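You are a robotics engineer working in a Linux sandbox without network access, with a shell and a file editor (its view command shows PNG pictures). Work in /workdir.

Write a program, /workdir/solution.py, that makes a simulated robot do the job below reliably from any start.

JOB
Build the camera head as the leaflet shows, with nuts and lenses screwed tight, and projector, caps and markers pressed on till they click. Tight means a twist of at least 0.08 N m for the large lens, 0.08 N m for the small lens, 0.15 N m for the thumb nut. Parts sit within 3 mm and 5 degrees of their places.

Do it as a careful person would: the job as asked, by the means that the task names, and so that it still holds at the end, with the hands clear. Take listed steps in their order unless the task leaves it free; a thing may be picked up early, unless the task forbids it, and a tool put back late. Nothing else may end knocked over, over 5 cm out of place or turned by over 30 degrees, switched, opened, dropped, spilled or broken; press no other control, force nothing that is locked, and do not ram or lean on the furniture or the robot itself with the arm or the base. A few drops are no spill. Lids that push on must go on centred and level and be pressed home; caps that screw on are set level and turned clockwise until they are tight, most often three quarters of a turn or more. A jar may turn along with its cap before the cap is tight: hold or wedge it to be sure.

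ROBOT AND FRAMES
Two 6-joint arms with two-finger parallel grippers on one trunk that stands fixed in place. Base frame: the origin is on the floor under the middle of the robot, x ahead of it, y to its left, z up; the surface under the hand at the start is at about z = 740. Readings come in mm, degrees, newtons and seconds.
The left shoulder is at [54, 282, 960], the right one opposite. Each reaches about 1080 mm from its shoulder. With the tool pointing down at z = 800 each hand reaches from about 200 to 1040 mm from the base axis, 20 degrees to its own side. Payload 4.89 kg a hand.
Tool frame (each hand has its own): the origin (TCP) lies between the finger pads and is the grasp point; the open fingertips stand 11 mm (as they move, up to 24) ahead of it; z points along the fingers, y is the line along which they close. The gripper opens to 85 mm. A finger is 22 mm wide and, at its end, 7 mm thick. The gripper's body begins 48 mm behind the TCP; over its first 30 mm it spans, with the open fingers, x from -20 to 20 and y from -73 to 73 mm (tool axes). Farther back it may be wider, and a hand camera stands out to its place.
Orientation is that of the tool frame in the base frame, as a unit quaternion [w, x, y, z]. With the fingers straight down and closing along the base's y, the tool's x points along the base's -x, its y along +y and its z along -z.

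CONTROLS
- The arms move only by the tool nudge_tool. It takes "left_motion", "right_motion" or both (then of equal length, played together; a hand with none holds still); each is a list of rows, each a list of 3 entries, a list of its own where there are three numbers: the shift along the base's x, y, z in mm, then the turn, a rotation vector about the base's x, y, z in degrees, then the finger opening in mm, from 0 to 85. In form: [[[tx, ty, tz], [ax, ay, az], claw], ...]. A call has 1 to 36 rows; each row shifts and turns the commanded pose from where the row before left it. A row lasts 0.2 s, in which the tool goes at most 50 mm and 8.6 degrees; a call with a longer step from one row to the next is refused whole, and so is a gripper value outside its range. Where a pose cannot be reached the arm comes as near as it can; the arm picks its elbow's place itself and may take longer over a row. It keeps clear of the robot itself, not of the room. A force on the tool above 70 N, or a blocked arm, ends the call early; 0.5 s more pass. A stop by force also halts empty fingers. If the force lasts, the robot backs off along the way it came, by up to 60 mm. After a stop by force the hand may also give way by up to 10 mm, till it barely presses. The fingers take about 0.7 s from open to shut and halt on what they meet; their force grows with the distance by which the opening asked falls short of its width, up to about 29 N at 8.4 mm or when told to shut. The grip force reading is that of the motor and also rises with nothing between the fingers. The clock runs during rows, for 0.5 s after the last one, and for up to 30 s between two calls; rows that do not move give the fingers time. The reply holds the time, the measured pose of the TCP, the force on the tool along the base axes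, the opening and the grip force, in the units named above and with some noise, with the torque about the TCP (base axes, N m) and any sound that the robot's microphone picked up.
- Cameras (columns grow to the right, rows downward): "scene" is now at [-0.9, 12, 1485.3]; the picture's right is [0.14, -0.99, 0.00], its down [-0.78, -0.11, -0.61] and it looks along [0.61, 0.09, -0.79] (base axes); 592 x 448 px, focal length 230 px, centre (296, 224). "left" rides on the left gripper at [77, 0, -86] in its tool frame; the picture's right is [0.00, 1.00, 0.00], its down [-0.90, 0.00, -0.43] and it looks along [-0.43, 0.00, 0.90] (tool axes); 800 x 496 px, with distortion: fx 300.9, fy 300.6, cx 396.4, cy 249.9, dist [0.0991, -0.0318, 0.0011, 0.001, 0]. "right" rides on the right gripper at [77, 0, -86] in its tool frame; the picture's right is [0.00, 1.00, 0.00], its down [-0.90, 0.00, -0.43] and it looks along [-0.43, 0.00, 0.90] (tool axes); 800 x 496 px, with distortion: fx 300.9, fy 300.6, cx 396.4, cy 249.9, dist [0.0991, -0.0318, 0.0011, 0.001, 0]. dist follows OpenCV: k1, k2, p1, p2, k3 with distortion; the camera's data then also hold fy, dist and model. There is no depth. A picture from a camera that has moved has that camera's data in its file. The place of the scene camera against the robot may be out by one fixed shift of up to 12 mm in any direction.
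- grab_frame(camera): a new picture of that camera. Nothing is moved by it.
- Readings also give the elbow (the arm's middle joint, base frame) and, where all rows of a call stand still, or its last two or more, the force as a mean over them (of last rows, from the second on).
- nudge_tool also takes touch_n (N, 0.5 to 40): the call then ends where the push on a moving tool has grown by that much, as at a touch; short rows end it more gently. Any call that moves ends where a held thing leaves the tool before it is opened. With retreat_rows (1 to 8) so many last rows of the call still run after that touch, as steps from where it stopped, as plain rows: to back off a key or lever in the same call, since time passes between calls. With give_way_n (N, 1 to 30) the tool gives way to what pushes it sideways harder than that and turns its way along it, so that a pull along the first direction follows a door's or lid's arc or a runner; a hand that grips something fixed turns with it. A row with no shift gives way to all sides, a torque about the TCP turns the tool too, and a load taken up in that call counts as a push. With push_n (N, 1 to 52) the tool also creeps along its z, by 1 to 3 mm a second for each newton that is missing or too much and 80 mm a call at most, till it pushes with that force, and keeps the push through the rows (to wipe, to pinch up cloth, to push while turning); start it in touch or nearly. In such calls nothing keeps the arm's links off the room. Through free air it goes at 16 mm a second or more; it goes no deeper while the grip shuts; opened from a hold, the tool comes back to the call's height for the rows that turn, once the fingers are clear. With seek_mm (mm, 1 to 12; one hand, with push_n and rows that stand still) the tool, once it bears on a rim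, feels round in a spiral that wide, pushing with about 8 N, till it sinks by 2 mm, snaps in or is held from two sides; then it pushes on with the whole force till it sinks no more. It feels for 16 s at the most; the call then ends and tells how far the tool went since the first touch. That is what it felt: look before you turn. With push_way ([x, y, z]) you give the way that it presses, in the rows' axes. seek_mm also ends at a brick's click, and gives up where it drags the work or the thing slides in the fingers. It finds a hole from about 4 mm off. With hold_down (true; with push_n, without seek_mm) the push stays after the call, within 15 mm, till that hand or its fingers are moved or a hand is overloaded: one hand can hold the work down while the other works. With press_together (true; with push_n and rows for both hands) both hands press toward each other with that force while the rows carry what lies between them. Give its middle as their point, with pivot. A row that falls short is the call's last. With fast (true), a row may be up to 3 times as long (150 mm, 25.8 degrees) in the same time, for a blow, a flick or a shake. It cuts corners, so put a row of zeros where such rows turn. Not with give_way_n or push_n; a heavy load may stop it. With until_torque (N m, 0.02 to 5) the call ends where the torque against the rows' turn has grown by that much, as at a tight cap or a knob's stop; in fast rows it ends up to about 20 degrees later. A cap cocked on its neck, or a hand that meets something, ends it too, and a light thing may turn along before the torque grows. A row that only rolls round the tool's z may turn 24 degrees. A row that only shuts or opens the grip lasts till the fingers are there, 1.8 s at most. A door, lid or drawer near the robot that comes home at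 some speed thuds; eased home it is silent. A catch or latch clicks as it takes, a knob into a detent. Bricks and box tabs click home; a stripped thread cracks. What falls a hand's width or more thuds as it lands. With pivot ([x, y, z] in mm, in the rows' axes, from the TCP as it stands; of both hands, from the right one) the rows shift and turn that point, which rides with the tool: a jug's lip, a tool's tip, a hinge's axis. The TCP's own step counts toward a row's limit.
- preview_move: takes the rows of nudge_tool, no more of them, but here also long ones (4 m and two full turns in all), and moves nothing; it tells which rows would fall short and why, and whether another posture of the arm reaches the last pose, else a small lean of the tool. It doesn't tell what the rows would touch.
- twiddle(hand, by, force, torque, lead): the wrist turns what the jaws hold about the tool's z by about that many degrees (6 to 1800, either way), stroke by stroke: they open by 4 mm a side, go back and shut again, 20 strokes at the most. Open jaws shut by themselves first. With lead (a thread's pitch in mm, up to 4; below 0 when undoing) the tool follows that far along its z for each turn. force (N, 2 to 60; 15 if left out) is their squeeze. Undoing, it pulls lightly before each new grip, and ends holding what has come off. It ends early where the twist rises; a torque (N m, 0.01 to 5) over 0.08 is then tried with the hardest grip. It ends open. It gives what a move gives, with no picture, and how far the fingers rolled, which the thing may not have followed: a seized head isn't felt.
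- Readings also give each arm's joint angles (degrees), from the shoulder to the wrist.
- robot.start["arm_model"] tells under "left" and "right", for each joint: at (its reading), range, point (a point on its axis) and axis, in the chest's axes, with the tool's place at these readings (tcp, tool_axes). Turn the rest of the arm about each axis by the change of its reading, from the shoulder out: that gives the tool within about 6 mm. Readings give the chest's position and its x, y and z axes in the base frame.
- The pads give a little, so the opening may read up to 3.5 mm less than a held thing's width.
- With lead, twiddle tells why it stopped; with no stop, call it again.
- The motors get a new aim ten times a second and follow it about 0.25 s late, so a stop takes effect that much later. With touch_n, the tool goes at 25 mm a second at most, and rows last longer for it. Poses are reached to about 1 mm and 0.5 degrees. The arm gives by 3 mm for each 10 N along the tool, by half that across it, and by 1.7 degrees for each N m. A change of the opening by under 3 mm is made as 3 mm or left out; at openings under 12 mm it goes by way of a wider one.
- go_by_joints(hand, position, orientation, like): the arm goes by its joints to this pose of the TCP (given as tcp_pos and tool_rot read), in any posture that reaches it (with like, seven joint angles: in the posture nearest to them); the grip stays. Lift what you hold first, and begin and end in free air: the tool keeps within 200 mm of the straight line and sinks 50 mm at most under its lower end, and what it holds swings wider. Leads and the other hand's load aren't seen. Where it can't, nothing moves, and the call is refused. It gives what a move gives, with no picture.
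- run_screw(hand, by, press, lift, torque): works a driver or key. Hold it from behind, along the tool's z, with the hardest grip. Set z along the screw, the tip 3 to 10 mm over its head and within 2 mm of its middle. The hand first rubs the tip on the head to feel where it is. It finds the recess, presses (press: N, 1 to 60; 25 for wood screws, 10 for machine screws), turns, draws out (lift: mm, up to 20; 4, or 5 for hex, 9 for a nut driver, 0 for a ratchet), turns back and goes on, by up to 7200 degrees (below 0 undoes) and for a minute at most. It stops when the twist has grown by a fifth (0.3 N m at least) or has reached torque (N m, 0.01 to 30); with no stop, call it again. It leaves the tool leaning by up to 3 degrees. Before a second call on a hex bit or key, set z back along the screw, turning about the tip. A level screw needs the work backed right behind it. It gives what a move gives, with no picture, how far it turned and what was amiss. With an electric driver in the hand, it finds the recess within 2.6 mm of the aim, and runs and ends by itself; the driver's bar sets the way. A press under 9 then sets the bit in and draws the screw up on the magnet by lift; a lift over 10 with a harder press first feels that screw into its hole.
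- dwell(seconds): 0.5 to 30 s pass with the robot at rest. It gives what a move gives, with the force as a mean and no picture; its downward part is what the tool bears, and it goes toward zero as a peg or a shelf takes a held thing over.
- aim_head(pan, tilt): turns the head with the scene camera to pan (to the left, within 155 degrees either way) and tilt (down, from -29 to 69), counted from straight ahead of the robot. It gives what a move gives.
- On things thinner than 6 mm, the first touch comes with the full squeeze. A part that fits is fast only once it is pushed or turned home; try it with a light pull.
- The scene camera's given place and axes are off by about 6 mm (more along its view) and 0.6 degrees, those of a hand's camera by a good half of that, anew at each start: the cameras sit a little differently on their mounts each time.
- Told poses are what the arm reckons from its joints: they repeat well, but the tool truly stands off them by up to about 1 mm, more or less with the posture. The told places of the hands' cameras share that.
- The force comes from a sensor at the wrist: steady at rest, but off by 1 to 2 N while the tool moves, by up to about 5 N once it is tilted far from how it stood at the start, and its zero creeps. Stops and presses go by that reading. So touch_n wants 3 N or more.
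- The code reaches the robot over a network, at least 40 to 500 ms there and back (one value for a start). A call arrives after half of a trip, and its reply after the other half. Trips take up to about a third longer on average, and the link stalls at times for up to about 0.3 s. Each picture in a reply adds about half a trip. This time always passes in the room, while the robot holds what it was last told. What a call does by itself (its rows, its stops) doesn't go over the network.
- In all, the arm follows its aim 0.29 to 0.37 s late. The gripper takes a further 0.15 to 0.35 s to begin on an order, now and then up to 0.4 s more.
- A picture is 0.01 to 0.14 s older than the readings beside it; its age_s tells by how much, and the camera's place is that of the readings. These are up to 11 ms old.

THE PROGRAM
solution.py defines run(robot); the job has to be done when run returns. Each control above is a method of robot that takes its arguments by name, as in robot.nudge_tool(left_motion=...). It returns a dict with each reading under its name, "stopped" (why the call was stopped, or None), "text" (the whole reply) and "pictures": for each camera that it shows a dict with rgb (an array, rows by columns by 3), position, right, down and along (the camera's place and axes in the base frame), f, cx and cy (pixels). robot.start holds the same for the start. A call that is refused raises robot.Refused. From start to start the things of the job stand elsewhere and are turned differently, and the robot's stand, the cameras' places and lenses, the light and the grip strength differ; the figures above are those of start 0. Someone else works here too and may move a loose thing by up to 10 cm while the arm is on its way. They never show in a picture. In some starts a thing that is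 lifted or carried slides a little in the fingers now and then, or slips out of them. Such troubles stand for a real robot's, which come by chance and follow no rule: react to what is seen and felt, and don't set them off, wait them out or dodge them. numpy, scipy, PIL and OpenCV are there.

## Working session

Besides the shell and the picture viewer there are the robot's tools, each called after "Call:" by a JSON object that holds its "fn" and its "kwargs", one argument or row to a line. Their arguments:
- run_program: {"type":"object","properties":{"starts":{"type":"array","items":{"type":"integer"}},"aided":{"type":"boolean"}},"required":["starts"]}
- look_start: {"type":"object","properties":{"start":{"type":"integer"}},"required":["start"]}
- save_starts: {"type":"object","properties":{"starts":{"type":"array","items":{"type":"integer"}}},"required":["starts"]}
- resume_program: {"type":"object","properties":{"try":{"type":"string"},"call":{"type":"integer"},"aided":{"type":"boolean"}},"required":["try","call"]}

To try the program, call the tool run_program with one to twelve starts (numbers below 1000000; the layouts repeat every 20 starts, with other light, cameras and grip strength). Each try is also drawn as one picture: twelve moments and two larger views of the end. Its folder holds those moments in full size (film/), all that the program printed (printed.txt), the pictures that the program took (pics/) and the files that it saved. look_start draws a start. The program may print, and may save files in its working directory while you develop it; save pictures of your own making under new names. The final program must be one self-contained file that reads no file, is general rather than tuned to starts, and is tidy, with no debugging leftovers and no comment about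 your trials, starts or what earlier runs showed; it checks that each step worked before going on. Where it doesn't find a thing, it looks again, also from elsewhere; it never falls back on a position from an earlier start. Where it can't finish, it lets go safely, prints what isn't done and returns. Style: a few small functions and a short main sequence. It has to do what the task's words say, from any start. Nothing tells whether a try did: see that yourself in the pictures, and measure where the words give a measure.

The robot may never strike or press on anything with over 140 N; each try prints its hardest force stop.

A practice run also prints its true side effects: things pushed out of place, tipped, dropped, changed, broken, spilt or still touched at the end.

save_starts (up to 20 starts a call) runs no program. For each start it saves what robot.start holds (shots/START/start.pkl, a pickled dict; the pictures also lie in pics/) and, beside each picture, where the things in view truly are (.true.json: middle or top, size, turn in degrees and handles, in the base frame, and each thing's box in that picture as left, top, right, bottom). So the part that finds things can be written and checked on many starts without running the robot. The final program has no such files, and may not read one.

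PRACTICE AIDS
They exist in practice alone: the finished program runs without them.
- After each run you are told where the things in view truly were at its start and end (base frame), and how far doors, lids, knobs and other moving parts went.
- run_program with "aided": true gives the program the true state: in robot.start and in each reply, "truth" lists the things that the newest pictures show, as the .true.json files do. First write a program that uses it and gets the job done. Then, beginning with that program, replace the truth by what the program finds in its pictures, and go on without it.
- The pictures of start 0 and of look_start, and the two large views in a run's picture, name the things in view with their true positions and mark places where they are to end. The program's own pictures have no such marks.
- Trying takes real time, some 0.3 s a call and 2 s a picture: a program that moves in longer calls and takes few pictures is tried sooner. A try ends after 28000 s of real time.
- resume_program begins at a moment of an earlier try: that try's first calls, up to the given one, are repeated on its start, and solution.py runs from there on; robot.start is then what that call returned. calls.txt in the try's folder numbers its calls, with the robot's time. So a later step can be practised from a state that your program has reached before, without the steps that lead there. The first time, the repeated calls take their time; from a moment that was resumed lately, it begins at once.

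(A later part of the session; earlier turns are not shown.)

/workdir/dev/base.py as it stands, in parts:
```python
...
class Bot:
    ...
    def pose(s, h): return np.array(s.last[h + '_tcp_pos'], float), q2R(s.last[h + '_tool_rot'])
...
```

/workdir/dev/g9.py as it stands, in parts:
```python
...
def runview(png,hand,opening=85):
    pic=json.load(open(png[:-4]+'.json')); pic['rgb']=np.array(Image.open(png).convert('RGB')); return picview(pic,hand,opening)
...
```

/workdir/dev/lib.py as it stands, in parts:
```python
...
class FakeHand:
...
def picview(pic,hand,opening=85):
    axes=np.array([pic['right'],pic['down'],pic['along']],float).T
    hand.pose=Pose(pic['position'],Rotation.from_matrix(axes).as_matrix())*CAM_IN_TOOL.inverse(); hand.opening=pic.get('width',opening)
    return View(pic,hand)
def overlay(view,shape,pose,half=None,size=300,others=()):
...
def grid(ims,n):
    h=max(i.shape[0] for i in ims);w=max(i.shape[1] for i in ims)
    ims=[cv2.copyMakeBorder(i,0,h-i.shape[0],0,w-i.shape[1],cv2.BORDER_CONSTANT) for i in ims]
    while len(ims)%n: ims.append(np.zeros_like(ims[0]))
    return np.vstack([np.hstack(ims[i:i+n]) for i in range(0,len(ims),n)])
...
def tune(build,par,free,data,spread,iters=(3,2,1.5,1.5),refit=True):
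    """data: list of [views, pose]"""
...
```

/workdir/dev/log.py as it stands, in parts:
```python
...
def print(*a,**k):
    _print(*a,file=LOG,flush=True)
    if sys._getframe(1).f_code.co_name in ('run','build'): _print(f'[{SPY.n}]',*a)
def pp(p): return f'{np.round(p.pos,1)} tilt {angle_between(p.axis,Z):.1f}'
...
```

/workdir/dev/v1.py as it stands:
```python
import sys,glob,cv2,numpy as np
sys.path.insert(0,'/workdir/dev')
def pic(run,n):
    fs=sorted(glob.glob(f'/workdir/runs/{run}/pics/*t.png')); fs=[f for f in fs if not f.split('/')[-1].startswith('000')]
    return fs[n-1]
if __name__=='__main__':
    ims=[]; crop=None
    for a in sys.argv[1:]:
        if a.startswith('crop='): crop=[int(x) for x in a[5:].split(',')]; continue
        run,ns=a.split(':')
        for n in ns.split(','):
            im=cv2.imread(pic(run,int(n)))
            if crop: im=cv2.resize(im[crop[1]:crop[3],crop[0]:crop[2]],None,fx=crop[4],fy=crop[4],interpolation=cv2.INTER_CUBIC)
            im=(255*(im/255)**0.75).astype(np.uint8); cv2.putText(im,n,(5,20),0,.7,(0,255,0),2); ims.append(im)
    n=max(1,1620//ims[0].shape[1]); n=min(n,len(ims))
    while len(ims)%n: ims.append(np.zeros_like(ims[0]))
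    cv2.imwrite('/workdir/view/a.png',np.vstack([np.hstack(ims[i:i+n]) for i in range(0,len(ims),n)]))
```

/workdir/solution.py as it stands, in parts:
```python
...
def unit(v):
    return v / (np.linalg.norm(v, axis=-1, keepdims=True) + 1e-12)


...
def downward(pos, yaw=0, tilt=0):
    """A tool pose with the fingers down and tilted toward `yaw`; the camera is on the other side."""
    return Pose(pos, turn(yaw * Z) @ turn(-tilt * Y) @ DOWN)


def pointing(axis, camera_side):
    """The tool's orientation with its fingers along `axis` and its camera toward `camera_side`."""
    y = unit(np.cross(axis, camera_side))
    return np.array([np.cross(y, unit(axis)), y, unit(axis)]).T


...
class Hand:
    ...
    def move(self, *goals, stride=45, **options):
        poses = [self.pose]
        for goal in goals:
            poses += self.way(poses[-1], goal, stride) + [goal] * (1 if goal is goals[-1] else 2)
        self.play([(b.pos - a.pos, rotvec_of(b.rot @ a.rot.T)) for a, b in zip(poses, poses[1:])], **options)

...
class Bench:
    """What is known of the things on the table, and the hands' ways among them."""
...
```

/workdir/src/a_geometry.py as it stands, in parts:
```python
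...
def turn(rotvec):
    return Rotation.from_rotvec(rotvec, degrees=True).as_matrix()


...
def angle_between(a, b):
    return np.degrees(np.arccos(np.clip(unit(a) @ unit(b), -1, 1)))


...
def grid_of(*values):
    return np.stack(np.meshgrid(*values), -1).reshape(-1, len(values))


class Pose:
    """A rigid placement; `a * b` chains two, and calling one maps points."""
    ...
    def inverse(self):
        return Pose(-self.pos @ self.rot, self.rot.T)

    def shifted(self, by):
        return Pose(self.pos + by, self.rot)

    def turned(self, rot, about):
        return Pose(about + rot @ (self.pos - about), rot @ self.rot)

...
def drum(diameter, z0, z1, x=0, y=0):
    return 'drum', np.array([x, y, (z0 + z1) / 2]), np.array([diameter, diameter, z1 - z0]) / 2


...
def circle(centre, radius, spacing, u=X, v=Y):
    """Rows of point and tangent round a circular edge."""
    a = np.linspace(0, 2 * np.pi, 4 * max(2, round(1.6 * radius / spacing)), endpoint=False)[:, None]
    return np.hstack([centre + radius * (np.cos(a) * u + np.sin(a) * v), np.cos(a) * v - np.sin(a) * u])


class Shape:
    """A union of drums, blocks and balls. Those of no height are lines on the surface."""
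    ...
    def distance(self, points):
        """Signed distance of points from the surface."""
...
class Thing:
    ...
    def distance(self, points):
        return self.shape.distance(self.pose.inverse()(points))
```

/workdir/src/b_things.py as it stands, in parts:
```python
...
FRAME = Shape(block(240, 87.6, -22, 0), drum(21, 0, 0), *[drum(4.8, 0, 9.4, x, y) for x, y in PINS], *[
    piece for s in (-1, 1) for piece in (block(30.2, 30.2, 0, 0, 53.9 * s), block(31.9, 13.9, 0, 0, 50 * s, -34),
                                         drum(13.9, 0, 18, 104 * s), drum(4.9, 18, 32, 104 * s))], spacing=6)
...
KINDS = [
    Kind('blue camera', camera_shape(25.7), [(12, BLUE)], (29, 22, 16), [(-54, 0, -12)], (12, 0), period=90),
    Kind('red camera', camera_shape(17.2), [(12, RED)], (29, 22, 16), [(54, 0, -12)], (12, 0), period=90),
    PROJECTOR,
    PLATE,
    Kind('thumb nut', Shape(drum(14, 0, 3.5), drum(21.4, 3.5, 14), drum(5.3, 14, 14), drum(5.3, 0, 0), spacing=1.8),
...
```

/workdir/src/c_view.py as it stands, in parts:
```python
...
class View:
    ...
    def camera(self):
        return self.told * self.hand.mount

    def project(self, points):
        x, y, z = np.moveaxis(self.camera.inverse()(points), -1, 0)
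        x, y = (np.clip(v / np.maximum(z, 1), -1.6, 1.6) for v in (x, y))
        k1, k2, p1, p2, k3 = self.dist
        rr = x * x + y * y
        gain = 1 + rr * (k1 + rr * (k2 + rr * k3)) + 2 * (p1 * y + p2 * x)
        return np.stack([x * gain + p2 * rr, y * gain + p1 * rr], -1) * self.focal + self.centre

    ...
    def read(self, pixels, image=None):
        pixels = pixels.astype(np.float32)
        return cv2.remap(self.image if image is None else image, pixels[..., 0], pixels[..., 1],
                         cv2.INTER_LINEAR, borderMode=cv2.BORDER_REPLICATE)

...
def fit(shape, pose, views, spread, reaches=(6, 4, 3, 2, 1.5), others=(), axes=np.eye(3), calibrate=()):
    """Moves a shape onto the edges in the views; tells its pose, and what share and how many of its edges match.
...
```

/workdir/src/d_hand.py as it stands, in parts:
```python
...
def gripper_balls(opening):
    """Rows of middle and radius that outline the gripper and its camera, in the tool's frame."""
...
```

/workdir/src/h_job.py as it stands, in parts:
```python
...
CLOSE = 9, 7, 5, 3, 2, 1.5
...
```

View /workdir/runs/019_start4/film.png

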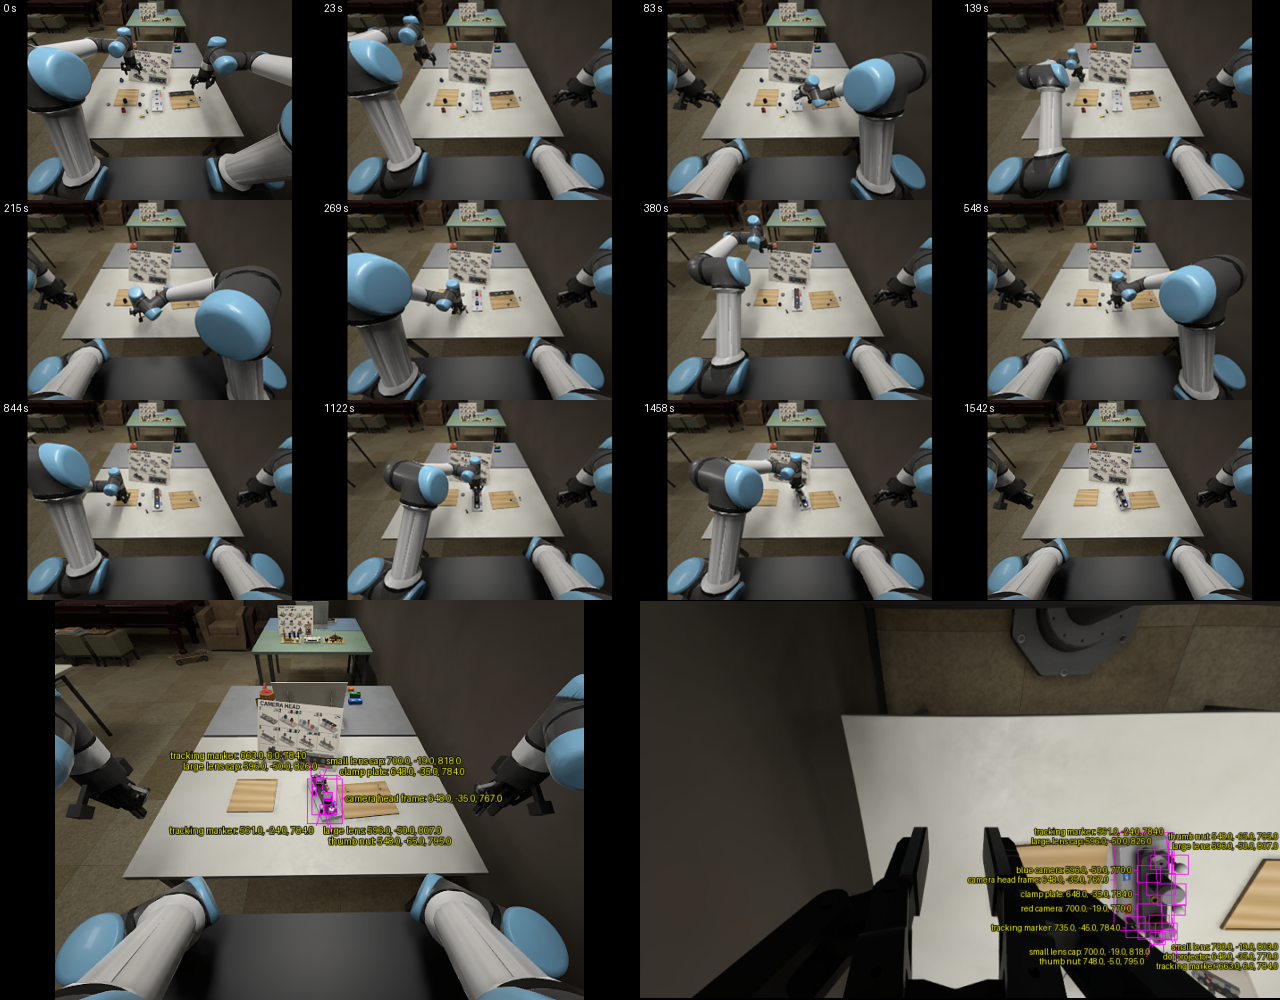

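```bash
cd /workdir; for s in 0 9 7; do echo "#### $s"; sed -n '/== large lens cap/,$p' runs/019_start$s/log.txt | grep -v "inspect pic\|    match q\|take pic\|match_frame\|^     [a-z].*|" | sed 's/; the commanded pose is now the measured one//; s/it sank and bears again, or is held from two sides/sank/' | cut -c1-200 | head -75; done
```

```text
#### 0
== large lens cap [-54.   0.  58.] call 253 t 1007 cpu 138
  inspected left [643.6 489.  745.1] tilt 0 TRUE d[-0.6 -0.  -0.1] tilt 0
  take call 257 pitch 0 open 54 cost 0.0 grip [ 0.  -0.  24.7]
    grip pic79 q0.24 best0.41 d[-0.9  0.6  3.9] a18.1 w37.1 TRUE d[-1.8 -0.5  4.4] tilt 0
    grip pic80 q0.33 best0.37 d[ 0.2  0.  -0. ] a0.1 w37.1 TRUE d[0.2 0.  4.7] tilt 18
the large lens cap has tipped in the fingers; looking again
    grip pic81 q0.44 best0.45 d[-0.2  0.1 -0. ] a0.1 w37.1 TRUE d[-0.5 -0.4  5.1] tilt 18
      [272] nudge {'touch_n': 3.5} z 768.7 F [1.1, 0.0, 1.4] Tz 0.02 w 37.1 stopped in row 8 (left hand): touch
    lowered to 1.1 off [ 0.2 -0.1] at [525. 125. 740.]
  survey call 305 t 1081 frame [623.6  74.8 762. ] tilt 0.0 missing []
== large lens cap [-54.   0.  58.] call 305 t 1081 cpu 177
  inspected right [528.6 123.4 745.4] tilt 0 TRUE d[-1.6  0.6 -0.4] tilt 0
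  take call 310 pitch 0 open 54 cost 0.0 grip [-0.   0.  24.7]
    grip pic99 q0.31 best0.29 d[ 0.2 -1.6  0. ] a0.2 w37.8 TRUE d[-2.4  0.9 -0. ] tilt 1
    grip pic100 q0.25 best0.34 d[ 0.  -0.1  0. ] a0.0 w37.8 TRUE d[-2.7  1.   0.2] tilt 0
      [321] nudge {'touch_n': 3.5} z 850.6 F [0.5, 0.5, 0.3] Tz 0.01 w 37.8 stopped in row 12 (right hand): touch
    lowered to 5.4 off [ 0.6 -0.1] at [623.7 127.9 820. ]
      [322] nudge {'push_n': 10, 'seek_mm': 4, 'push_way': [0, 0, -1]} z 846.9 F [-1.4, 1.8, 2.1] Tz 0.01 w 37.8 the right tool went since the first touch: [1.9, -2.0, 0.4] | stopped in row 2 (right h
      [323] nudge {'push_n': 8} z 846.7 F [-2.2, 2.9, 7.0] Tz 0.0 w 37.8 
      [324] nudge {'push_n': 13} z 845.4 F [-3.3, 1.6, 12.5] Tz 0.01 w 37.8 heard: snap
    check_seated pic101 q0.52 e41 d[ 1.   0.3 -0.6] a4.3 TRUE d[-1.7 -0.2  1.4] tilt 0
== small lens cap [54.  0. 50.] call 327 t 1157 cpu 180
  inspected left [762.  180.4 744.9] tilt 0 TRUE d[-1.   0.6  0.1] tilt 0
  take call 332 pitch 0 open 48 cost 0.0 grip [ 0.  -0.  25.1]
    grip pic105 q0.24 best0.41 d[-1.3  0.6  3.2] a24.5 w31.6 TRUE d[-2.   0.2  3.9] tilt 0
    grip pic106 q0.23 best0.25 d[0.3 0.2 0. ] a0.1 w31.6 TRUE d[-0.6 -0.6  4.5] tilt 25
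the small lens cap has tipped in the fingers; looking again
      [343] nudge {'touch_n': 4} z 846.8 F [0.9, 0.6, 1.5] Tz 0.04 w 31.6 stopped in row 11 (left hand): touch
  survey call 375 t 1230 frame [623.5  74.9 762. ] tilt 0.0 missing []
== small lens cap [54.  0. 50.] call 375 t 1230 cpu 209
the small lens cap is not where it was; looking again
  survey call 410 t 1304 frame [623.4  74.8 762. ] tilt 0.0 missing []
== small lens cap [54.  0. 50.] call 410 t 1304 cpu 240
the small lens cap is not where it was; looking again
not done: small lens cap, tracking marker, tracking marker, tracking marker
END calls 418 pics 138 t 1349 cpu 247
#### 9
== large lens cap [-54.   0.  58.] call 255 t 1015 cpu 140
  inspected left [532.5 310.1 753.1] tilt 0 TRUE d[-1.5 -0.1 -0.1] tilt 0
  take call 259 pitch 0 open 54 cost 0.1 grip [ 0.   0.  24.7]
    grip pic79 q0.28 best0.47 d[-0.7  0.5  2.8] a23.1 w38.1 TRUE d[-0.8  2.   2.8] tilt 1
    grip pic80 q0.13 best0.37 d[-1.7 -0.   2.2] a15.4 w38.1 TRUE d[-0.8  1.   6.4] tilt 23
the large lens cap has tipped in the fingers; looking again
      [270] nudge {'touch_n': 4} z 855.5 F [-0.8, 2.5, 0.0] Tz -0.1 w 38.1 stopped in row 10 (left hand): touch
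  survey call 302 t 1083 frame [685.2   2.  762. ] tilt 0.0 missing []
== large lens cap [-54.   0.  58.] call 302 t 1083 cpu 181
the large lens cap is not where it was; looking again
  survey call 337 t 1155 frame [685.2   1.9 762. ] tilt 0.0 missing []
== large lens cap [-54.   0.  58.] call 337 t 1155 cpu 221
the large lens cap is not where it was; looking again
  survey call 372 t 1227 frame [685.2   2.  762. ] tilt 0.0 missing []
== large lens cap [-54.   0.  58.] call 372 t 1227 cpu 256
the large lens cap is not where it was; looking again
not done: large lens cap, small lens cap, tracking marker, tracking marker, tracking marker
END calls 380 pics 128 t 1275 cpu 263
#### 7
== large lens cap [-54.   0.  58.] call 255 t 1090 cpu 133
  inspected right [881.1   5.  744.9] tilt 0 TRUE d[ 0.9 -0.   0.1] tilt 0
  take call 260 pitch -45 open 54 cost 3.0 grip [12.7 -0.  24.5]
    grip pic79 q0.40 best0.42 d[0.6 0.2 0.1] a0.0 w38.0 TRUE d[0.1 1.2 0.6] tilt 0
      [270] nudge {'touch_n': 3.5} z 766.3 F [-2.5, -0.4, 2.3] Tz -0.06 w 38.0 stopped in row 11 (right hand): touch
    lowered to -0.7 off [ 0.2 -0.2] at [850.  75. 740.]
  inspected left [850.6  75.1 745.1] tilt 0 TRUE d[ 0.4  0.9 -0.1] tilt 0
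  take call 277 pitch 0 open 54 cost 0.5 grip [ 0.   0.  24.7]
    grip pic83 q0.21 best0.40 d[-1.1 -0.3  3.8] a20.1 w37.5 TRUE d[-2.  -0.   4.6] tilt 0
    grip pic84 q0.17 best0.21 d[ 0.1 -0.   0. ] a0.0 w37.5 TRUE d[1.6 0.1 4.4] tilt 20
the large lens cap has tipped in the fingers; looking again
    grip pic85 q0.27 best0.24 d[ 0. -0. -0.] a0.1 w37.5 TRUE d[1.2 0.3 4.1] tilt 20
      [292] nudge {'touch_n': 3.5} z 777.4 F [0.5, 0.8, 1.5] Tz 0.03 w 37.5 stopped in row 6 (left hand): touch
    lowered to 2.1 off [0.5 0. ] at [725. 225. 748.]
  survey call 325 t 1229 frame [707.1  37.3 762. ] tilt 0.0 missing []
== large lens cap [-54.   0.  58.] call 325 t 1229 cpu 185
  inspected left [728.2 223.9 753.2] tilt 0 TRUE d[ 0.8  0.1 -0.2] tilt 0
  take call 329 pitch 0 open 54 cost 0.0 grip [ 0.   0.  24.7]
    grip pic103 q0.16 best0.42 d[-1.2 -0.3  3.9] a20.7 w38.0 TRUE d[-1.2  0.4  4.2] tilt 0
    grip pic104 q0.26 best0.32 d[ 0.4 -0.1  0. ] a0.1 w38.0 TRUE d[1.3 1.1 3.9] tilt 21
the large lens cap has tipped in the fingers; looking again
    grip pic105 q0.35 best0.36 d[-0.3  0.2 -0. ] a0.1 w38.0 TRUE d[ 1.2 -0.1  4.8] tilt 20
      [344] nudge {'touch_n': 3.5} z 769.5 F [0.4, -0.6, 0.9] Tz -0.01 w 38.0 stopped in row 6 (left hand): touch
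    lowered to 1.9 off [-0.   0.2] at [575.  25. 740.]
  survey call 377 t 1340 frame [707.2  37.7 762. ] tilt 0.0 missing []
== large lens cap [-54.   0.  58.] call 377 t 1340 cpu 224
  inspected right [577.7  24.4 744.9] tilt 0 TRUE d[ 0.3 -0.4  0.1] tilt 0
  take call 382 pitch 0 open 54 cost 0.0 grip [ 0.   0.  24.7]
    grip pic123 q0.26 best0.38 d[-2.1 -0.2  2.9] a1.0 w38.0 TRUE d[-1.3 -0.   4.2] tilt 0
    grip pic124 q0.42 best0.42 d[ 0.1 -0.  -0. ] a0.2 w38.0 TRUE d[-1.7  0.1  3.4] tilt 1
      [393] nudge {'touch_n': 3.5} z 850.9 F [0.3, 0.0, 1.3] Tz 0.02 w 38.0 stopped in row 15 (right hand): touch
    lowered to 4.2 off [-0.3  0.3] at [705.2  92.  820. ]
      [394] nudge {'push_n': 10, 'seek_mm': 4, 'push_way': [0, 0, -1]} z 844.9 F [0.5, 1.1, 2.1] Tz 0.02 w 38.0 the right tool went since the first touch: [1.0, 0.0, -5.5] | stopped in row 2 (right ha
      [395] nudge {'push_n': 8} z 844.2 F [0.9, 0.7, 7.4] Tz 0.02 w 38.0 
      [396] nudge {'push_n': 13} z 842.1 F [-0.6, -0.3, 13.1] Tz 0.01 w 38.0 heard: snap
    check_seated pic125 q0.54 e43 d[ 0.5  0.7 -0.7] a4.5 TRUE d[ 0.3 -0.7  1.5] tilt 0
== small lens cap [54.  0. 50.] call 399 t 1418 cpu 226
  inspected left [594.3 129.4 744.8] tilt 0 TRUE d[0.7 0.6 0.2] tilt 0
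  take call 404 pitch 0 open 48 cost 0.0 grip [ 0.   0.  25.1]
    grip pic129 q0.20 best0.30 d[-1.9 -0.3  4. ] a26.4 w31.2 TRUE d[-0.6  0.4  4.1] tilt 0
    grip pic130 q0.13 best0.16 d[0. 0. 0.] a0.0 w31.2 TRUE d[ 1.1 -0.1  4.8] tilt 27
the small lens cap has tipped in the fingers; looking again
    grip pic131 q0.18 best0.21 d[-0.  -0.1 -0. ] a0.1 w31.2 TRUE d[0.9 0.1 4.8] tilt 27
      [419] nudge {'touch_n': 3.5} z 769.3 F [0.2, 0.0, 1.5] Tz 0.04 w 31.2 stopped in row 7 (left hand): touch
    lowered to 2.0 off [ 0.1 -0. ] at [600. -25. 740.]
  survey call 452 t 1506 frame [707.3  37.6 762. ] tilt 0.0 missing []
== small lens cap [54.  0. 50.] call 452 t 1506 cpu 253
  inspected left [599.5 -25.1 745.1] tilt 0 TRUE d[ 0.5  1.1 -0.1] tilt 0
  take call 456 pitch 0 open 48 cost 0.0 grip [-0.   0.  25.1]
    grip pic149 q0.23 best0.28 d[-0.2  0.9  0. ] a0.1 w31.5 TRUE d[ 0.3 -1.   0.5] tilt 0
    grip pic150 q0.23 best0.31 d[ 0.1  0.  -0. ] a0.0 w31.5 TRUE d[ 0.4 -0.8  0.5] tilt 0
      [467] nudge {'touch_n': 3.5} z 842.4 F [-0.3, 1.5, 1.7] Tz -0.03 w 31.5 stopped in row 13 (left hand): touch
    lowered to 5.7 off [0.7 0.7] at [709.2 -16.2 812. ]
      [468] nudge {'push_n': 10, 'seek_mm': 4, 'push_way': [0, 0, -1]} z 837.0 F [2.0, -0.1, 1.0] Tz -0.08 w 31.5 the left tool went since the first touch: [-1.7, 1.1, -0.9] | heard: snap | stopped in
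    check_seated pic151 q0.31 e18 d[ 0.5  0.3 -1.4] a4.4 TRUE d[-0.8 -0.1  2.2] tilt 0
== tracking marker [-80.  35.   0.] call 471 t 1572 cpu 256
  inspected right [822.7 -57.6 748.4] tilt 85 TRUE d[ 1.3 -0.4 -0.4] tilt 85
  take call 476 pitch -45 open 35 cost 3.4 grip [18.   0.  46.3]
      [479] nudge {'touch_n': 6} z 790.6 F [-1.5, -1.1, 3.1] Tz 0.15 w 35.5 stopped in row 6 (right hand): touch
the fingers met something beside the tracking marker; looking again
not done: tracking marker, tracking marker, tracking marker
END calls 482 pics 154 t 1605 cpu 259
```

```bash
cd /workdir; cat > dev/r2.py <<'E'
from lib import *
from g9 import runview
from v1 import pic
K={k.name:k for k in KINDS}
def load(run,n):
    d=pickle.load(open(f'/workdir/runs/{run}/grip{n:03}.pkl','rb'))
    h=FakeHand('x'); h.mount=Pose(*d['mount']); h.white=d['white']
    v=runview(pic(run,n),h,d['opening']); v.tool=Pose(*d['tool'])
    return v,K[d['kind']],Pose(*d['grip']),d
if __name__=='__main__':
  ims=[]
  for a in sys.argv[1:]:
    run,ns=a.split(':')
    for n in map(int,ns.split(',')):
        v,k,grip,d=load(run,n); sh=k.shape; felt=v.tool*grip; axes=v.tool.rot
        m=fit(sh,felt,[v],(2,1,.3,.3,1,.3),CLOSE,axes=axes)
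        o=max((fit(sh,felt.turned(turn(spin*axes[:,1]),felt(k.waist*Z)).shifted(-drop*Z),[v],(4,1,4,.5,10,.5),CLOSE,axes=axes) for drop,spin in grid_of([0,5,10],[-14,0,14])),key=lambda m:m.quality)
        ims+= [overlay(v,Shape(drum(1,0,sh.height)),felt,half=sh.extent*1.3,size=260),overlay(v,sh,m.pose,size=260),overlay(v,sh,o.pose,size=260)]; print(run,n,round(m.quality,2),round(m.evidence),round(o.quality,2),round(o.evidence))
  cv2.imwrite('/workdir/view/a.png',grid(ims,6))
E
cd dev; python3 r2.py 019_start0:79,105 019_start9:79 019_start7:83,123,129
```

```text
019_start0 79 0.24 12 0.41 27
019_start0 105 0.24 10 0.41 24
019_start9 79 0.28 18 0.47 31
019_start7 83 0.21 10 0.4 27
019_start7 123 0.26 15 0.38 27
019_start7 129 0.2 8 0.3 15
```

View /workdir/view/a.png

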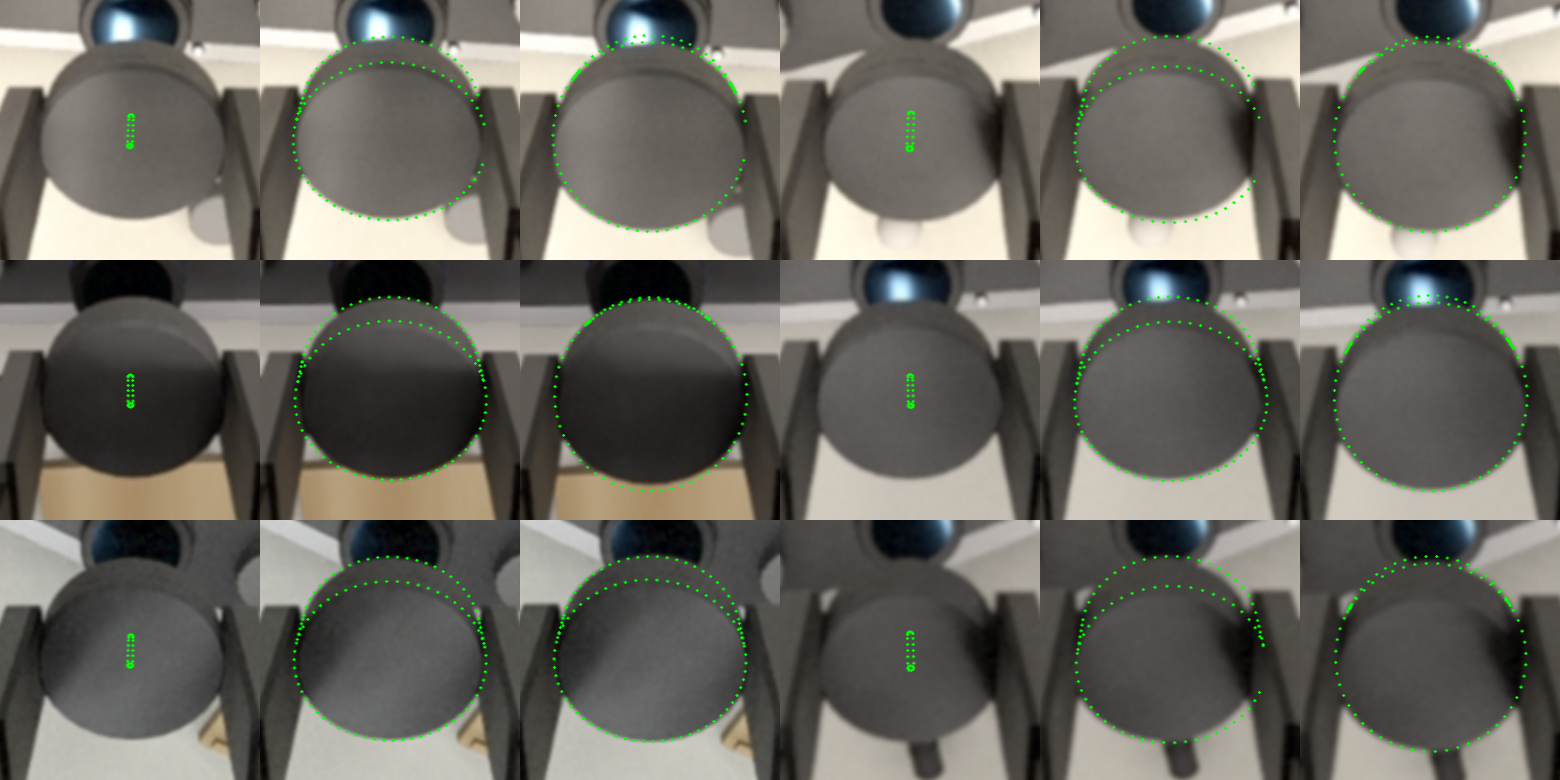

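```bash
cd /workdir; python3 - <<'E'
import json,glob
d=json.load(open(glob.glob('start0/pics/000_scene.true.json')[0])) if glob.glob('start0/pics/000_scene.true.json') else json.load(open(sorted(glob.glob('shots/0/pics/*scene*.true.json'))[0]))
for t in (d if isinstance(d,list) else d.get('things',d)): print({k:v for k,v in t.items() if k in('name','size','centre','middle')})
E
cd dev; cat > r3.py <<'E'
from r2 import *
import collections
D=collections.defaultdict(list)
for f in sorted(glob.glob('/workdir/runs/019_*/grip*.pkl')):
    run,n=f.split('/')[-2],int(f[-7:-4]); v,k,grip,d=load(run,n); felt=v.tool*grip
    t=min((t for t in d['truth'] if t['name']==k.name),key=lambda t:np.linalg.norm(felt(k.shape.middle)-t['centre']),default=None)
    if t and angle_between(grip.axis,-Z)<3 and t['tilt']<2 and abs(felt(k.shape.middle)[2]-t['centre'][2])<1.5: D[k.name].append([[v],felt])
print({k:len(v) for k,v in D.items()})
sp=(2,2,.2,.2,.2,.2)
for name,d0 in (('large lens cap',38.3),('small lens cap',32.3)):
    for x in D[name]: x[1]=fit(K[name].shape,x[1],x[0],sp,CLOSE)[0]
    print(name,tune(lambda d,h,e,z:Shape(drum(d,z,z),drum(e,h,h),drum(min(d,e)-.02,z+.01,h-.01)),dict(d=d0-.3,h=10.2,e=d0-.5,z=0),['d','h','e'],D[name],sp))
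    print(name,tune(lambda d,h:Shape(drum(d,0,h)),dict(d=d0-.3,h=10.2),['d','h'],D[name],sp))
    for d,h in ((d0,10.4),(d0-.3,10),(d0-.6,10),(d0-1,10),(d0-.6,9.5)):
        print(d,h,[round(fit(Shape(drum(d,0,h),spacing=2),x[1],x[0],sp,CLOSE)[1],2) for x in D[name]])
E
python3 r3.py
```

```text
{'name': 'camera head frame', 'centre': [624.0, 75.0, 767.0], 'size': [240.0, 88.0, 55.0]}
{'name': 'blue camera', 'centre': [534.0, 290.0, 768.0], 'size': [29.0, 29.0, 41.0]}
{'name': 'red camera', 'centre': [725.0, 39.0, 760.0], 'size': [29.0, 29.0, 41.0]}
{'name': 'clamp plate', 'centre': [658.0, -230.0, 761.0], 'size': [228.0, 46.0, 8.0]}
{'name': 'large lens', 'centre': [782.0, 378.0, 760.0], 'size': [34.0, 34.0, 40.0]}
{'name': 'large lens cap', 'centre': [643.0, 489.0, 745.0], 'size': [38.0, 38.0, 11.0]}
{'name': 'small lens', 'centre': [459.0, 108.0, 756.0], 'size': [28.0, 28.0, 32.0]}
{'name': 'small lens cap', 'centre': [761.0, 181.0, 745.0], 'size': [32.0, 32.0, 11.0]}
{'name': 'dot projector', 'centre': [708.0, 357.0, 758.0], 'size': [20.0, 20.0, 40.0]}
{'name': 'thumb nut', 'centre': [801.0, -114.0, 747.0], 'size': [22.0, 22.0, 14.0]}
{'name': 'thumb nut', 'centre': [362.0, 52.0, 747.0], 'size': [22.0, 22.0, 14.0]}
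{'name': 'tracking marker', 'centre': [523.0, 59.0, 748.0], 'size': [19.0, 19.0, 45.0]}
{'name': 'tracking marker', 'centre': [740.0, -17.0, 748.0], 'size': [19.0, 19.0, 45.0]}
{'name': 'tracking marker', 'centre': [524.0, 6.0, 748.0], 'size': [19.0, 19.0, 45.0]}
{'name': 'parts board', 'centre': [630.0, 335.0, 746.0], 'size': [200.0, 200.0, 12.0]}
{'name': 'parts board', 'centre': [596.0, -231.0, 748.0], 'size': [240.0, 200.0, 17.0]}
{'blue camera': 8, 'red camera': 8, 'dot projector': 8, 'thumb nut': 16, 'large lens': 8, 'small lens': 8, 'large lens cap': 9, 'small lens cap': 6, 'clamp plate': 9, 'tracking marker': 8}
large lens cap {'d': 35.98, 'h': 12.75, 'e': 35.68, 'z': 0.05}
large lens cap {'d': 35.77, 'h': 12.71}
38.3 10.4 [np.float64(0.31), np.float64(0.3), np.float64(0.12), np.float64(0.4), np.float64(0.39), np.float64(0.2), np.float64(0.17), np.float64(0.2), np.float64(0.29)]
38.0 10 [np.float64(0.25), np.float64(0.26), np.float64(0.18), np.float64(0.49), np.float64(0.49), np.float64(0.22), np.float64(0.2), np.float64(0.29), np.float64(0.42)]
37.699999999999996 10 [np.float64(0.26), np.float64(0.18), np.float64(0.18), np.float64(0.48), np.float64(0.46), np.float64(0.27), np.float64(0.24), np.float64(0.33), np.float64(0.43)]
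37.3 10 [np.float64(0.33), np.float64(0.28), np.float64(0.32), np.float64(0.37), np.float64(0.34), np.float64(0.38), np.float64(0.31), np.float64(0.4), np.float64(0.36)]
37.699999999999996 9.5 [np.float64(0.31), np.float64(0.27), np.float64(0.2), np.float64(0.4), np.float64(0.37), np.float64(0.31), np.float64(0.25), np.float64(0.37), np.float64(0.39)]
small lens cap {'d': 29.99, 'h': 12.63, 'e': 29.83, 'z': 0.05}
small lens cap {'d': 29.84, 'h': 12.63}
32.3 10.4 [np.float64(0.25), np.float64(0.25), np.float64(0.28), np.float64(0.18), np.float64(0.21), np.float64(0.23)]
31.999999999999996 10 [np.float64(0.29), np.float64(0.44), np.float64(0.26), np.float64(0.18), np.float64(0.17), np.float64(0.17)]
31.699999999999996 10 [np.float64(0.32), np.float64(0.33), np.float64(0.32), np.float64(0.24), np.float64(0.2), np.float64(0.26)]
31.299999999999997 10 [np.float64(0.37), np.float64(0.35), np.float64(0.27), np.float64(0.28), np.float64(0.3), np.float64(0.29)]
31.699999999999996 9.5 [np.float64(0.36), np.float64(0.37), np.float64(0.29), np.float64(0.25), np.float64(0.25), np.float64(0.25)]
```

```bash
cd /workdir; python3 dev/v1.py 019_start7:153,154; tail -12 runs/019_start7/log.txt | cut -c1-250; tail -8 runs/019_start7/calls.txt | cut -c1-400; ls runs/019_start7 | grep -v grip
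```

```text
    check_seated pic151 q0.31 e18 d[ 0.5  0.3 -1.4] a4.4 TRUE d[-0.8 -0.1  2.2] tilt 0
== tracking marker [-80.  35.   0.] call 471 t 1572 cpu 256
    match q0.46 e28
    inspect pic153 q0.47 e29 d[ 0.1 -0.8  0.3] a4.9 
    inspect pic153 q0.47 e29 d[-0.1 -0.   0.1] a1.0 
  inspected right [822.7 -57.6 748.4] tilt 85 TRUE d[ 1.3 -0.4 -0.4] tilt 85
  take call 476 pitch -45 open 35 cost 3.4 grip [18.   0.  46.3]
    take pic154 q0.46 e29 d[-0.6  0.1 -0. ] a0.3 TRUE d[ 1.9 -0.5 -0.4] tilt 85
      [479] nudge {'touch_n': 6} z 790.6 F [-1.5, -1.1, 3.1] Tz 0.15 w 35.5 stopped in row 6 (right hand): touch
the fingers met something beside the tracking marker; looking again
not done: tracking marker, tracking marker, tracking marker
END calls 482 pics 154 t 1605 cpu 259
475 1585.6 s nudge_tool
476 1585.8 s grab_frame
477 1592.3 s nudge_tool
478 1592.5 s grab_frame
479 1594.7 s nudge_tool
480 1596.6 s nudge_tool
481 1604.0 s nudge_tool
482 1605.3 s nudge_tool
calls.txt
film
film.png
log.txt
pics
printed.txt
solution.py
```

View /workdir/view/a.png

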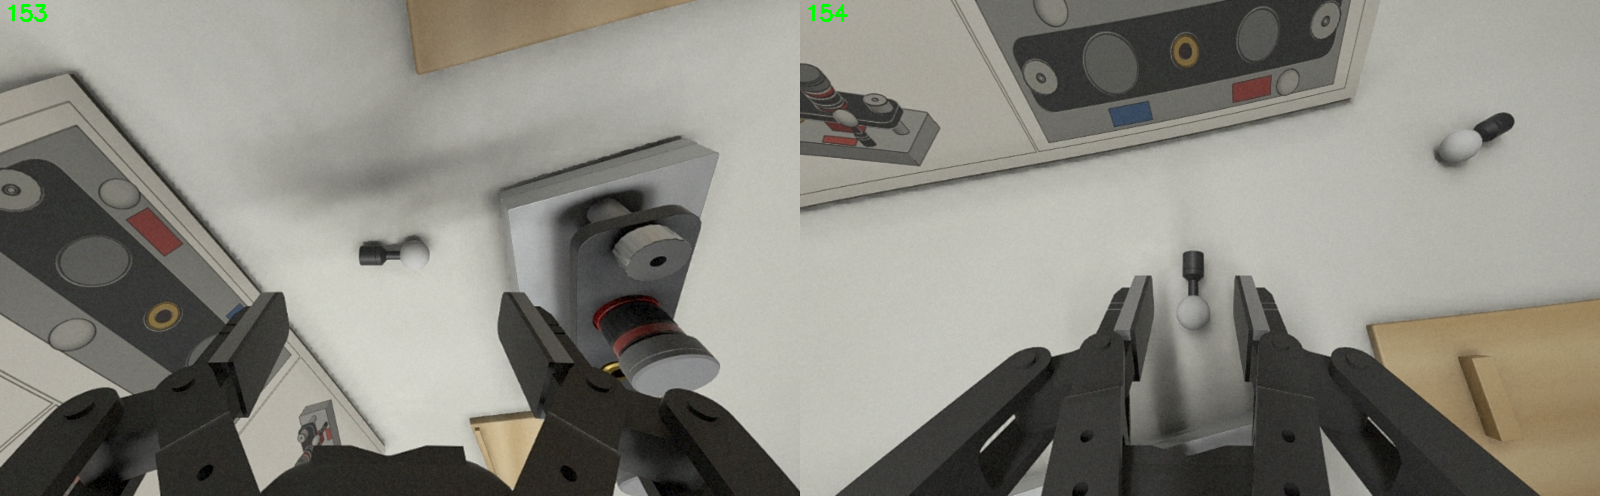

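```bash
cd /workdir/dev; cat > r4.py <<'E'
from r2 import *
v=runview(pic('019_start7',154),FakeHand('x'),35); tool=v.tool; print(pp(tool))
tool=tool.shifted((790.6-tool.pos[2])*Z)
fr=Pose([708,38,762],turn(-88*Z))
things=[Thing(FRAME,fr)]+[Thing(k.shape,fr*Pose(s),k) for k in KINDS[:-1] for s in k.seats]
B=gripper_balls(35)
for t in things:
    d=t.distance(tool(B[:,:3]))-B[:,3]; P=tool.inverse()(t.pose(t.shape.skin)); r=np.hypot(P[:,0],P[:,1]); m=(P[:,2]<-40)
    print(t.kind.name if t.kind else 'frame',d.min().round(1),B[d.argmin()], P[m][r[m].argmin()].round(1) if m.any() else '')
E
python3 r4.py; ls ../runs/019_start7/film
```

```text
[802.2  -54.08 805.82] yaw -12.00 axis [ 0.625 -0.131 -0.769]
frame 35.4 [ -8.          34.5        -18.06666667   8.        ] [-62.3  29.7 -56.2]
blue camera 84.8 [  0. -54. -68.  21.] [ -89.3 -111.3  -74.5]
red camera 45.3 [  0. -10. -68.  21.] [-64.9 -14.3 -54.3]
dot projector 59.5 [  0. -54. -68.  21.] [-81.3 -63.4 -65.3]
clamp plate 33.5 [ -8.          34.5        -31.06666667   8.        ] [-53.3  11.8 -40.9]
thumb nut 124.1 [  0. -54. -68.  21.] [ -94.5 -161.7  -92.9]
thumb nut 30.9 [  0.  32. -68.  21.] [-52.   24.6 -58. ]
large lens 70.7 [  0. -54. -68.  21.] [ -68.  -108.3 -102.7]
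small lens 27.2 [   0.    0. -115.   36.] [-48.4 -13.8 -76.3]
large lens cap 67.1 [  0. -54. -68.  21.] [ -63.8 -105.9 -104.5]
small lens cap 22.5 [   0.    0. -115.   36.] [-43.6 -12.6 -77.5]
00_0s.png
01_25s.png
02_88s.png
03_146s.png
04_203s.png
05_255s.png
06_362s.png
07_544s.png
08_862s.png
09_1139s.png
10_1479s.png
11_1605s.png
```

```bash
cd /workdir; cp solution.py dev/last_dev.py; cat src/*.py > solution.py; cat >> solution.py <<'E'

def run(robot):
    b=Bench(robot); R,L=b.hands
    L.asked=35; R.asked=85
    L.move(downward([600,170,1000]))
    R.move(downward([600,-200,1100]))
    R.move(Pose([600,-30,1120],pointing(unit(np.array([0,1,.2])),Z)))
    print(R.pose.pos,R.pose.axis,R.stopped)
    import pickle
    for i,yaw in enumerate((0,90,-90)):
        L.move(downward([600,170,1000],yaw))
        pickle.dump((robot.grab_frame(camera='right')['pictures']['right'],L.pose.pos,L.pose.rot),open(f'side{i}.pkl','wb'))
E
```

```text
(no output)
```

Call:
{"fn": "run_program", "kwargs": {
  "starts": [0],
  "aided": true
}}

```text
start 0: the program ran to its end; ended at 103 s after 20 calls; force stops 0; side effects: none; picture: runs/020_start0/film.png
truly, at the start (base frame, mm): camera head frame middle [624.0, 75.0, 767.0], turned -89.0 degrees; blue camera middle [534.0, 290.0, 768.0], turned 25.0 degrees; red camera middle [725.0, 39.0, 760.0], turned 8.0 degrees; clamp plate middle [658.0, -230.0, 761.0], turned -90.0 degrees; large lens middle [782.0, 378.0, 760.0], turned 97.0 degrees; large lens cap middle [643.0, 489.0, 745.0], turned 121.0 degrees; small lens middle [459.0, 108.0, 756.0], turned 133.0 degrees; small lens cap middle [761.0, 181.0, 745.0], turned -139.0 degrees; dot projector middle [708.0, 357.0, 758.0], turned -170.0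 degrees; thumb nut middle [801.0, -114.0, 747.0], turned 70.0 degrees; thumb nut middle [362.0, 52.0, 747.0], turned -23.0 degrees; tracking marker middle [523.0, 59.0, 748.0], turned 53.0 degrees; tracking marker middle [740.0, -17.0, 748.0], turned 120.0 degrees; tracking marker middle [524.0, 6.0, 748.0], turned 47.0 degrees; parts board middle [630.0, 335.0, 746.0], turned -90.0 degrees; parts board middle [596.0, -231.0, 748.0], turned -90.0 degrees
truly, at the end (base frame, mm): camera head frame middle [624.0, 75.0, 767.0], turned -89.0 degrees; blue camera middle [534.0, 290.0, 768.0], turned 25.0 degrees; red camera middle [725.0, 39.0, 760.0], turned 8.0 degrees; clamp plate middle [658.0, -230.0, 761.0], turned -90.0 degrees; large lens middle [782.0, 378.0, 760.0], turned 97.0 degrees; large lens cap middle [643.0, 489.0, 745.0], turned 121.0 degrees; small lens middle [459.0, 108.0, 756.0], turned 133.0 degrees; small lens cap middle [761.0, 181.0, 745.0], turned -139.0 degrees; dot projector middle [708.0, 357.0, 758.0], turned -170.0 degrees; thumb nut middle [801.0, -114.0, 747.0], turned 70.0 degrees; thumb nut middle [362.0, 52.0, 747.0], turned -23.0 degrees; tracking marker middle [523.0, 59.0, 748.0], turned 53.0 degrees; tracking marker middle [740.0, -17.0, 748.0], turned 120.0 degrees; tracking marker middle [524.0, 6.0, 748.0], turned 47.0 degrees; parts board middle [630.0, 335.0, 746.0], turned -90.0 degrees; leaflet middle [932.0, 60.0, 873.0], turned -90.0 degrees
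[ 599.9  -38.5 1099.9] [-0.00706219  0.98097326  0.19401443] None
```

```bash
cd /workdir/dev; cat > r5.py <<'E'
from r2 import *
ims=[]
for i in (0,1):
    p,pos,rot=pickle.load(open(f'../runs/020_start0/side{i}.pkl','rb')); v=picview(p,FakeHand('x')); T=Pose(pos,rot)
    ex=rot[:,0] if i==0 else rot[:,1]
    u,w=np.meshgrid(np.arange(-120,120,.4),np.arange(-260,40,.4)); P=pos+u[...,None]*ex+w[...,None]*rot[:,2]
    im=(255*(np.clip(v.read(v.project(P))[:,:,::-1],0,255)/255)**.5).astype(np.uint8).copy()
    for a in range(-120,120,20):
        for b in range(-260,40,20): cv2.circle(im,(int((a+120)/.4),int((b+260)/.4)),3 if a==0 or b%100==0 else 1,(0,0,255),-1)
    for b in gripper_balls(35): cv2.circle(im,(int((b[i]+120)/.4),int((b[2]+260)/.4)),int(b[3]/.4)+1,(0,255,0),1)
    ims.append(im); print(v.camera.pos)
cv2.imwrite('../view/a.png',grid(ims,2))
E
python3 r5.py
```

```text
[ 601.  -138.2 1159.4]
[ 601.  -138.2 1159.5]
```

View /workdir/view/a.png

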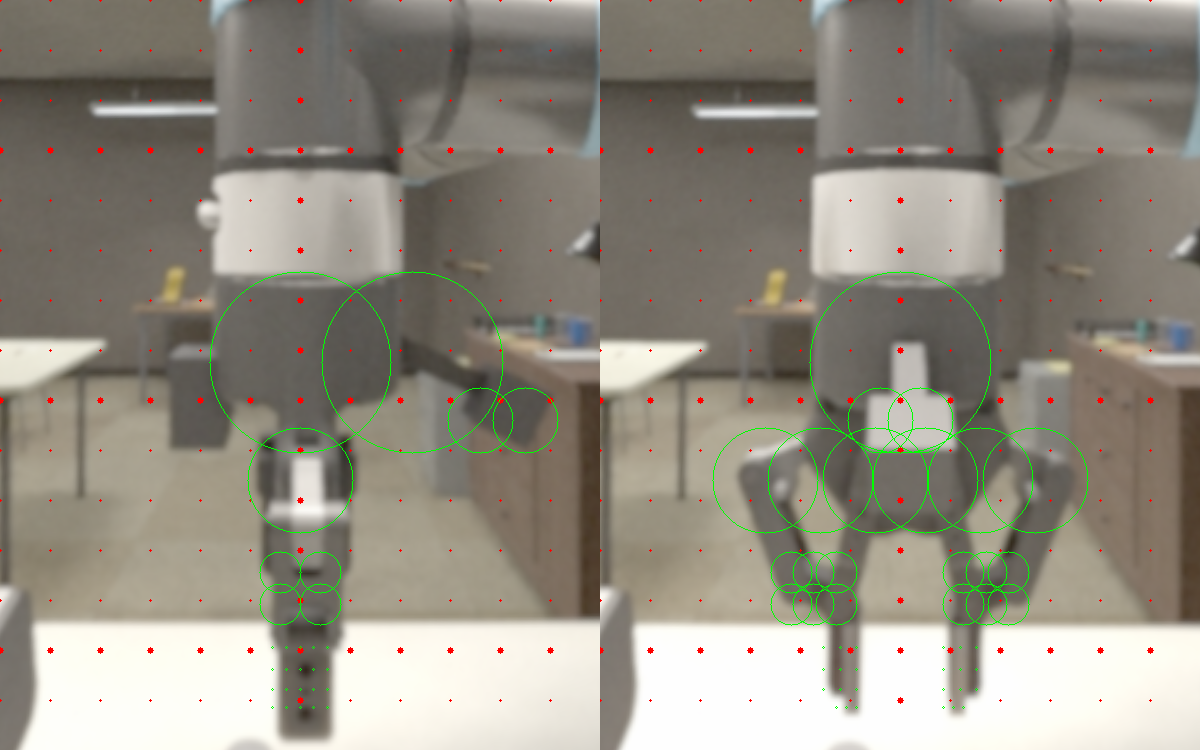

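```bash
cd /workdir
cd dev; cat > r6.py <<'E'
from r2 import *
import collections
D=[]
for f in sorted(glob.glob('/workdir/runs/019_*/grip*.pkl')):
    run,n=f.split('/')[-2],int(f[-7:-4]); v,k,grip,d=load(run,n); felt=v.tool*grip; v.energy=None
    t=min((t for t in d['truth'] if t['name']==k.name),key=lambda t:np.linalg.norm(felt(k.shape.middle)-t['centre']),default=None)
    if 'cap' in k.name and angle_between(grip.axis,-Z)<3 and abs(felt(k.shape.middle)[2]-t['centre'][2])<1.5: D.append((v,k,felt))
def both(sh,k,felt,v):
    axes=v.tool.rot
    m=fit(sh,felt,[v],(2,1,.3,.3,1,.3),CLOSE,axes=axes)
    o=max((fit(sh,felt.turned(turn(spin*axes[:,1]),felt(k.waist*Z)).shifted(-drop*Z),[v],(4,1,4,.5,10,.5),CLOSE,axes=axes) for drop,spin in grid_of([0,5,10],[-14,0,14])),key=lambda m:m.quality)
    return m,o
for name,mk in dict(a=lambda d:Shape(drum(d-.7,.3,10.2),spacing=2),b=lambda d:Shape(drum(d-1,.3,10.2),spacing=2),c=lambda d:Shape(drum(d-.7,.5,10),spacing=2),d=lambda d:Shape(drum(d-1.2,0,10.5),spacing=2),e=lambda d:Shape(drum(d-.5,0,9.2),drum(d-2.4,9,10.5),spacing=2),f=lambda d:Shape(drum(d-.6,.6,9.2),drum(d-3,9,10.6),spacing=2)).items():
    R=[both(mk(k.width),k,felt,v) for v,k,felt in D]
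    print(name,' '.join(f'{m.quality*100:.0f}/{o.quality*100:.0f}' for m,o in R),np.mean([m.quality for m,o in R]).round(2))
ims=[]
for v,k,felt in D[:12]:
    c=v.project(felt(5*Z)).astype(int); im=v.image[c[1]-52:c[1]+52,c[0]-52:c[0]+52,::-1]; g=im[30:70,30:70].mean()
    ims.append(cv2.resize(np.clip(im/g*110,0,255).astype(np.uint8),None,fx=3.8,fy=3.8,interpolation=cv2.INTER_CUBIC))
cv2.imwrite('../view/a.png',grid(ims[:8],4))
E
python3 r6.py
```

```text
a 28/43 17/27 22/31 37/41 39/50 34/50 39/40 28/38 31/42 26/42 40/40 28/29 29/28 26/31 40/44 0.31
b 32/43 27/28 35/33 34/41 36/50 32/50 33/41 36/38 42/41 38/42 38/40 28/31 32/29 29/30 31/43 0.34
c 27/43 24/28 29/29 34/41 37/49 33/49 33/39 28/40 35/41 32/42 38/38 28/33 29/27 27/30 37/45 0.32
d 36/42 30/31 35/35 39/42 34/51 32/48 35/45 37/38 45/41 40/42 40/45 30/31 33/32 30/31 30/43 0.35
e 36/44 28/32 34/36 36/37 37/46 34/46 36/46 31/43 37/43 35/41 38/46 23/29 28/32 27/31 33/40 0.33
f 34/44 24/32 32/37 26/35 29/44 26/43 30/45 25/42 27/38 29/38 32/47 21/27 24/32 23/30 26/38 0.27
```

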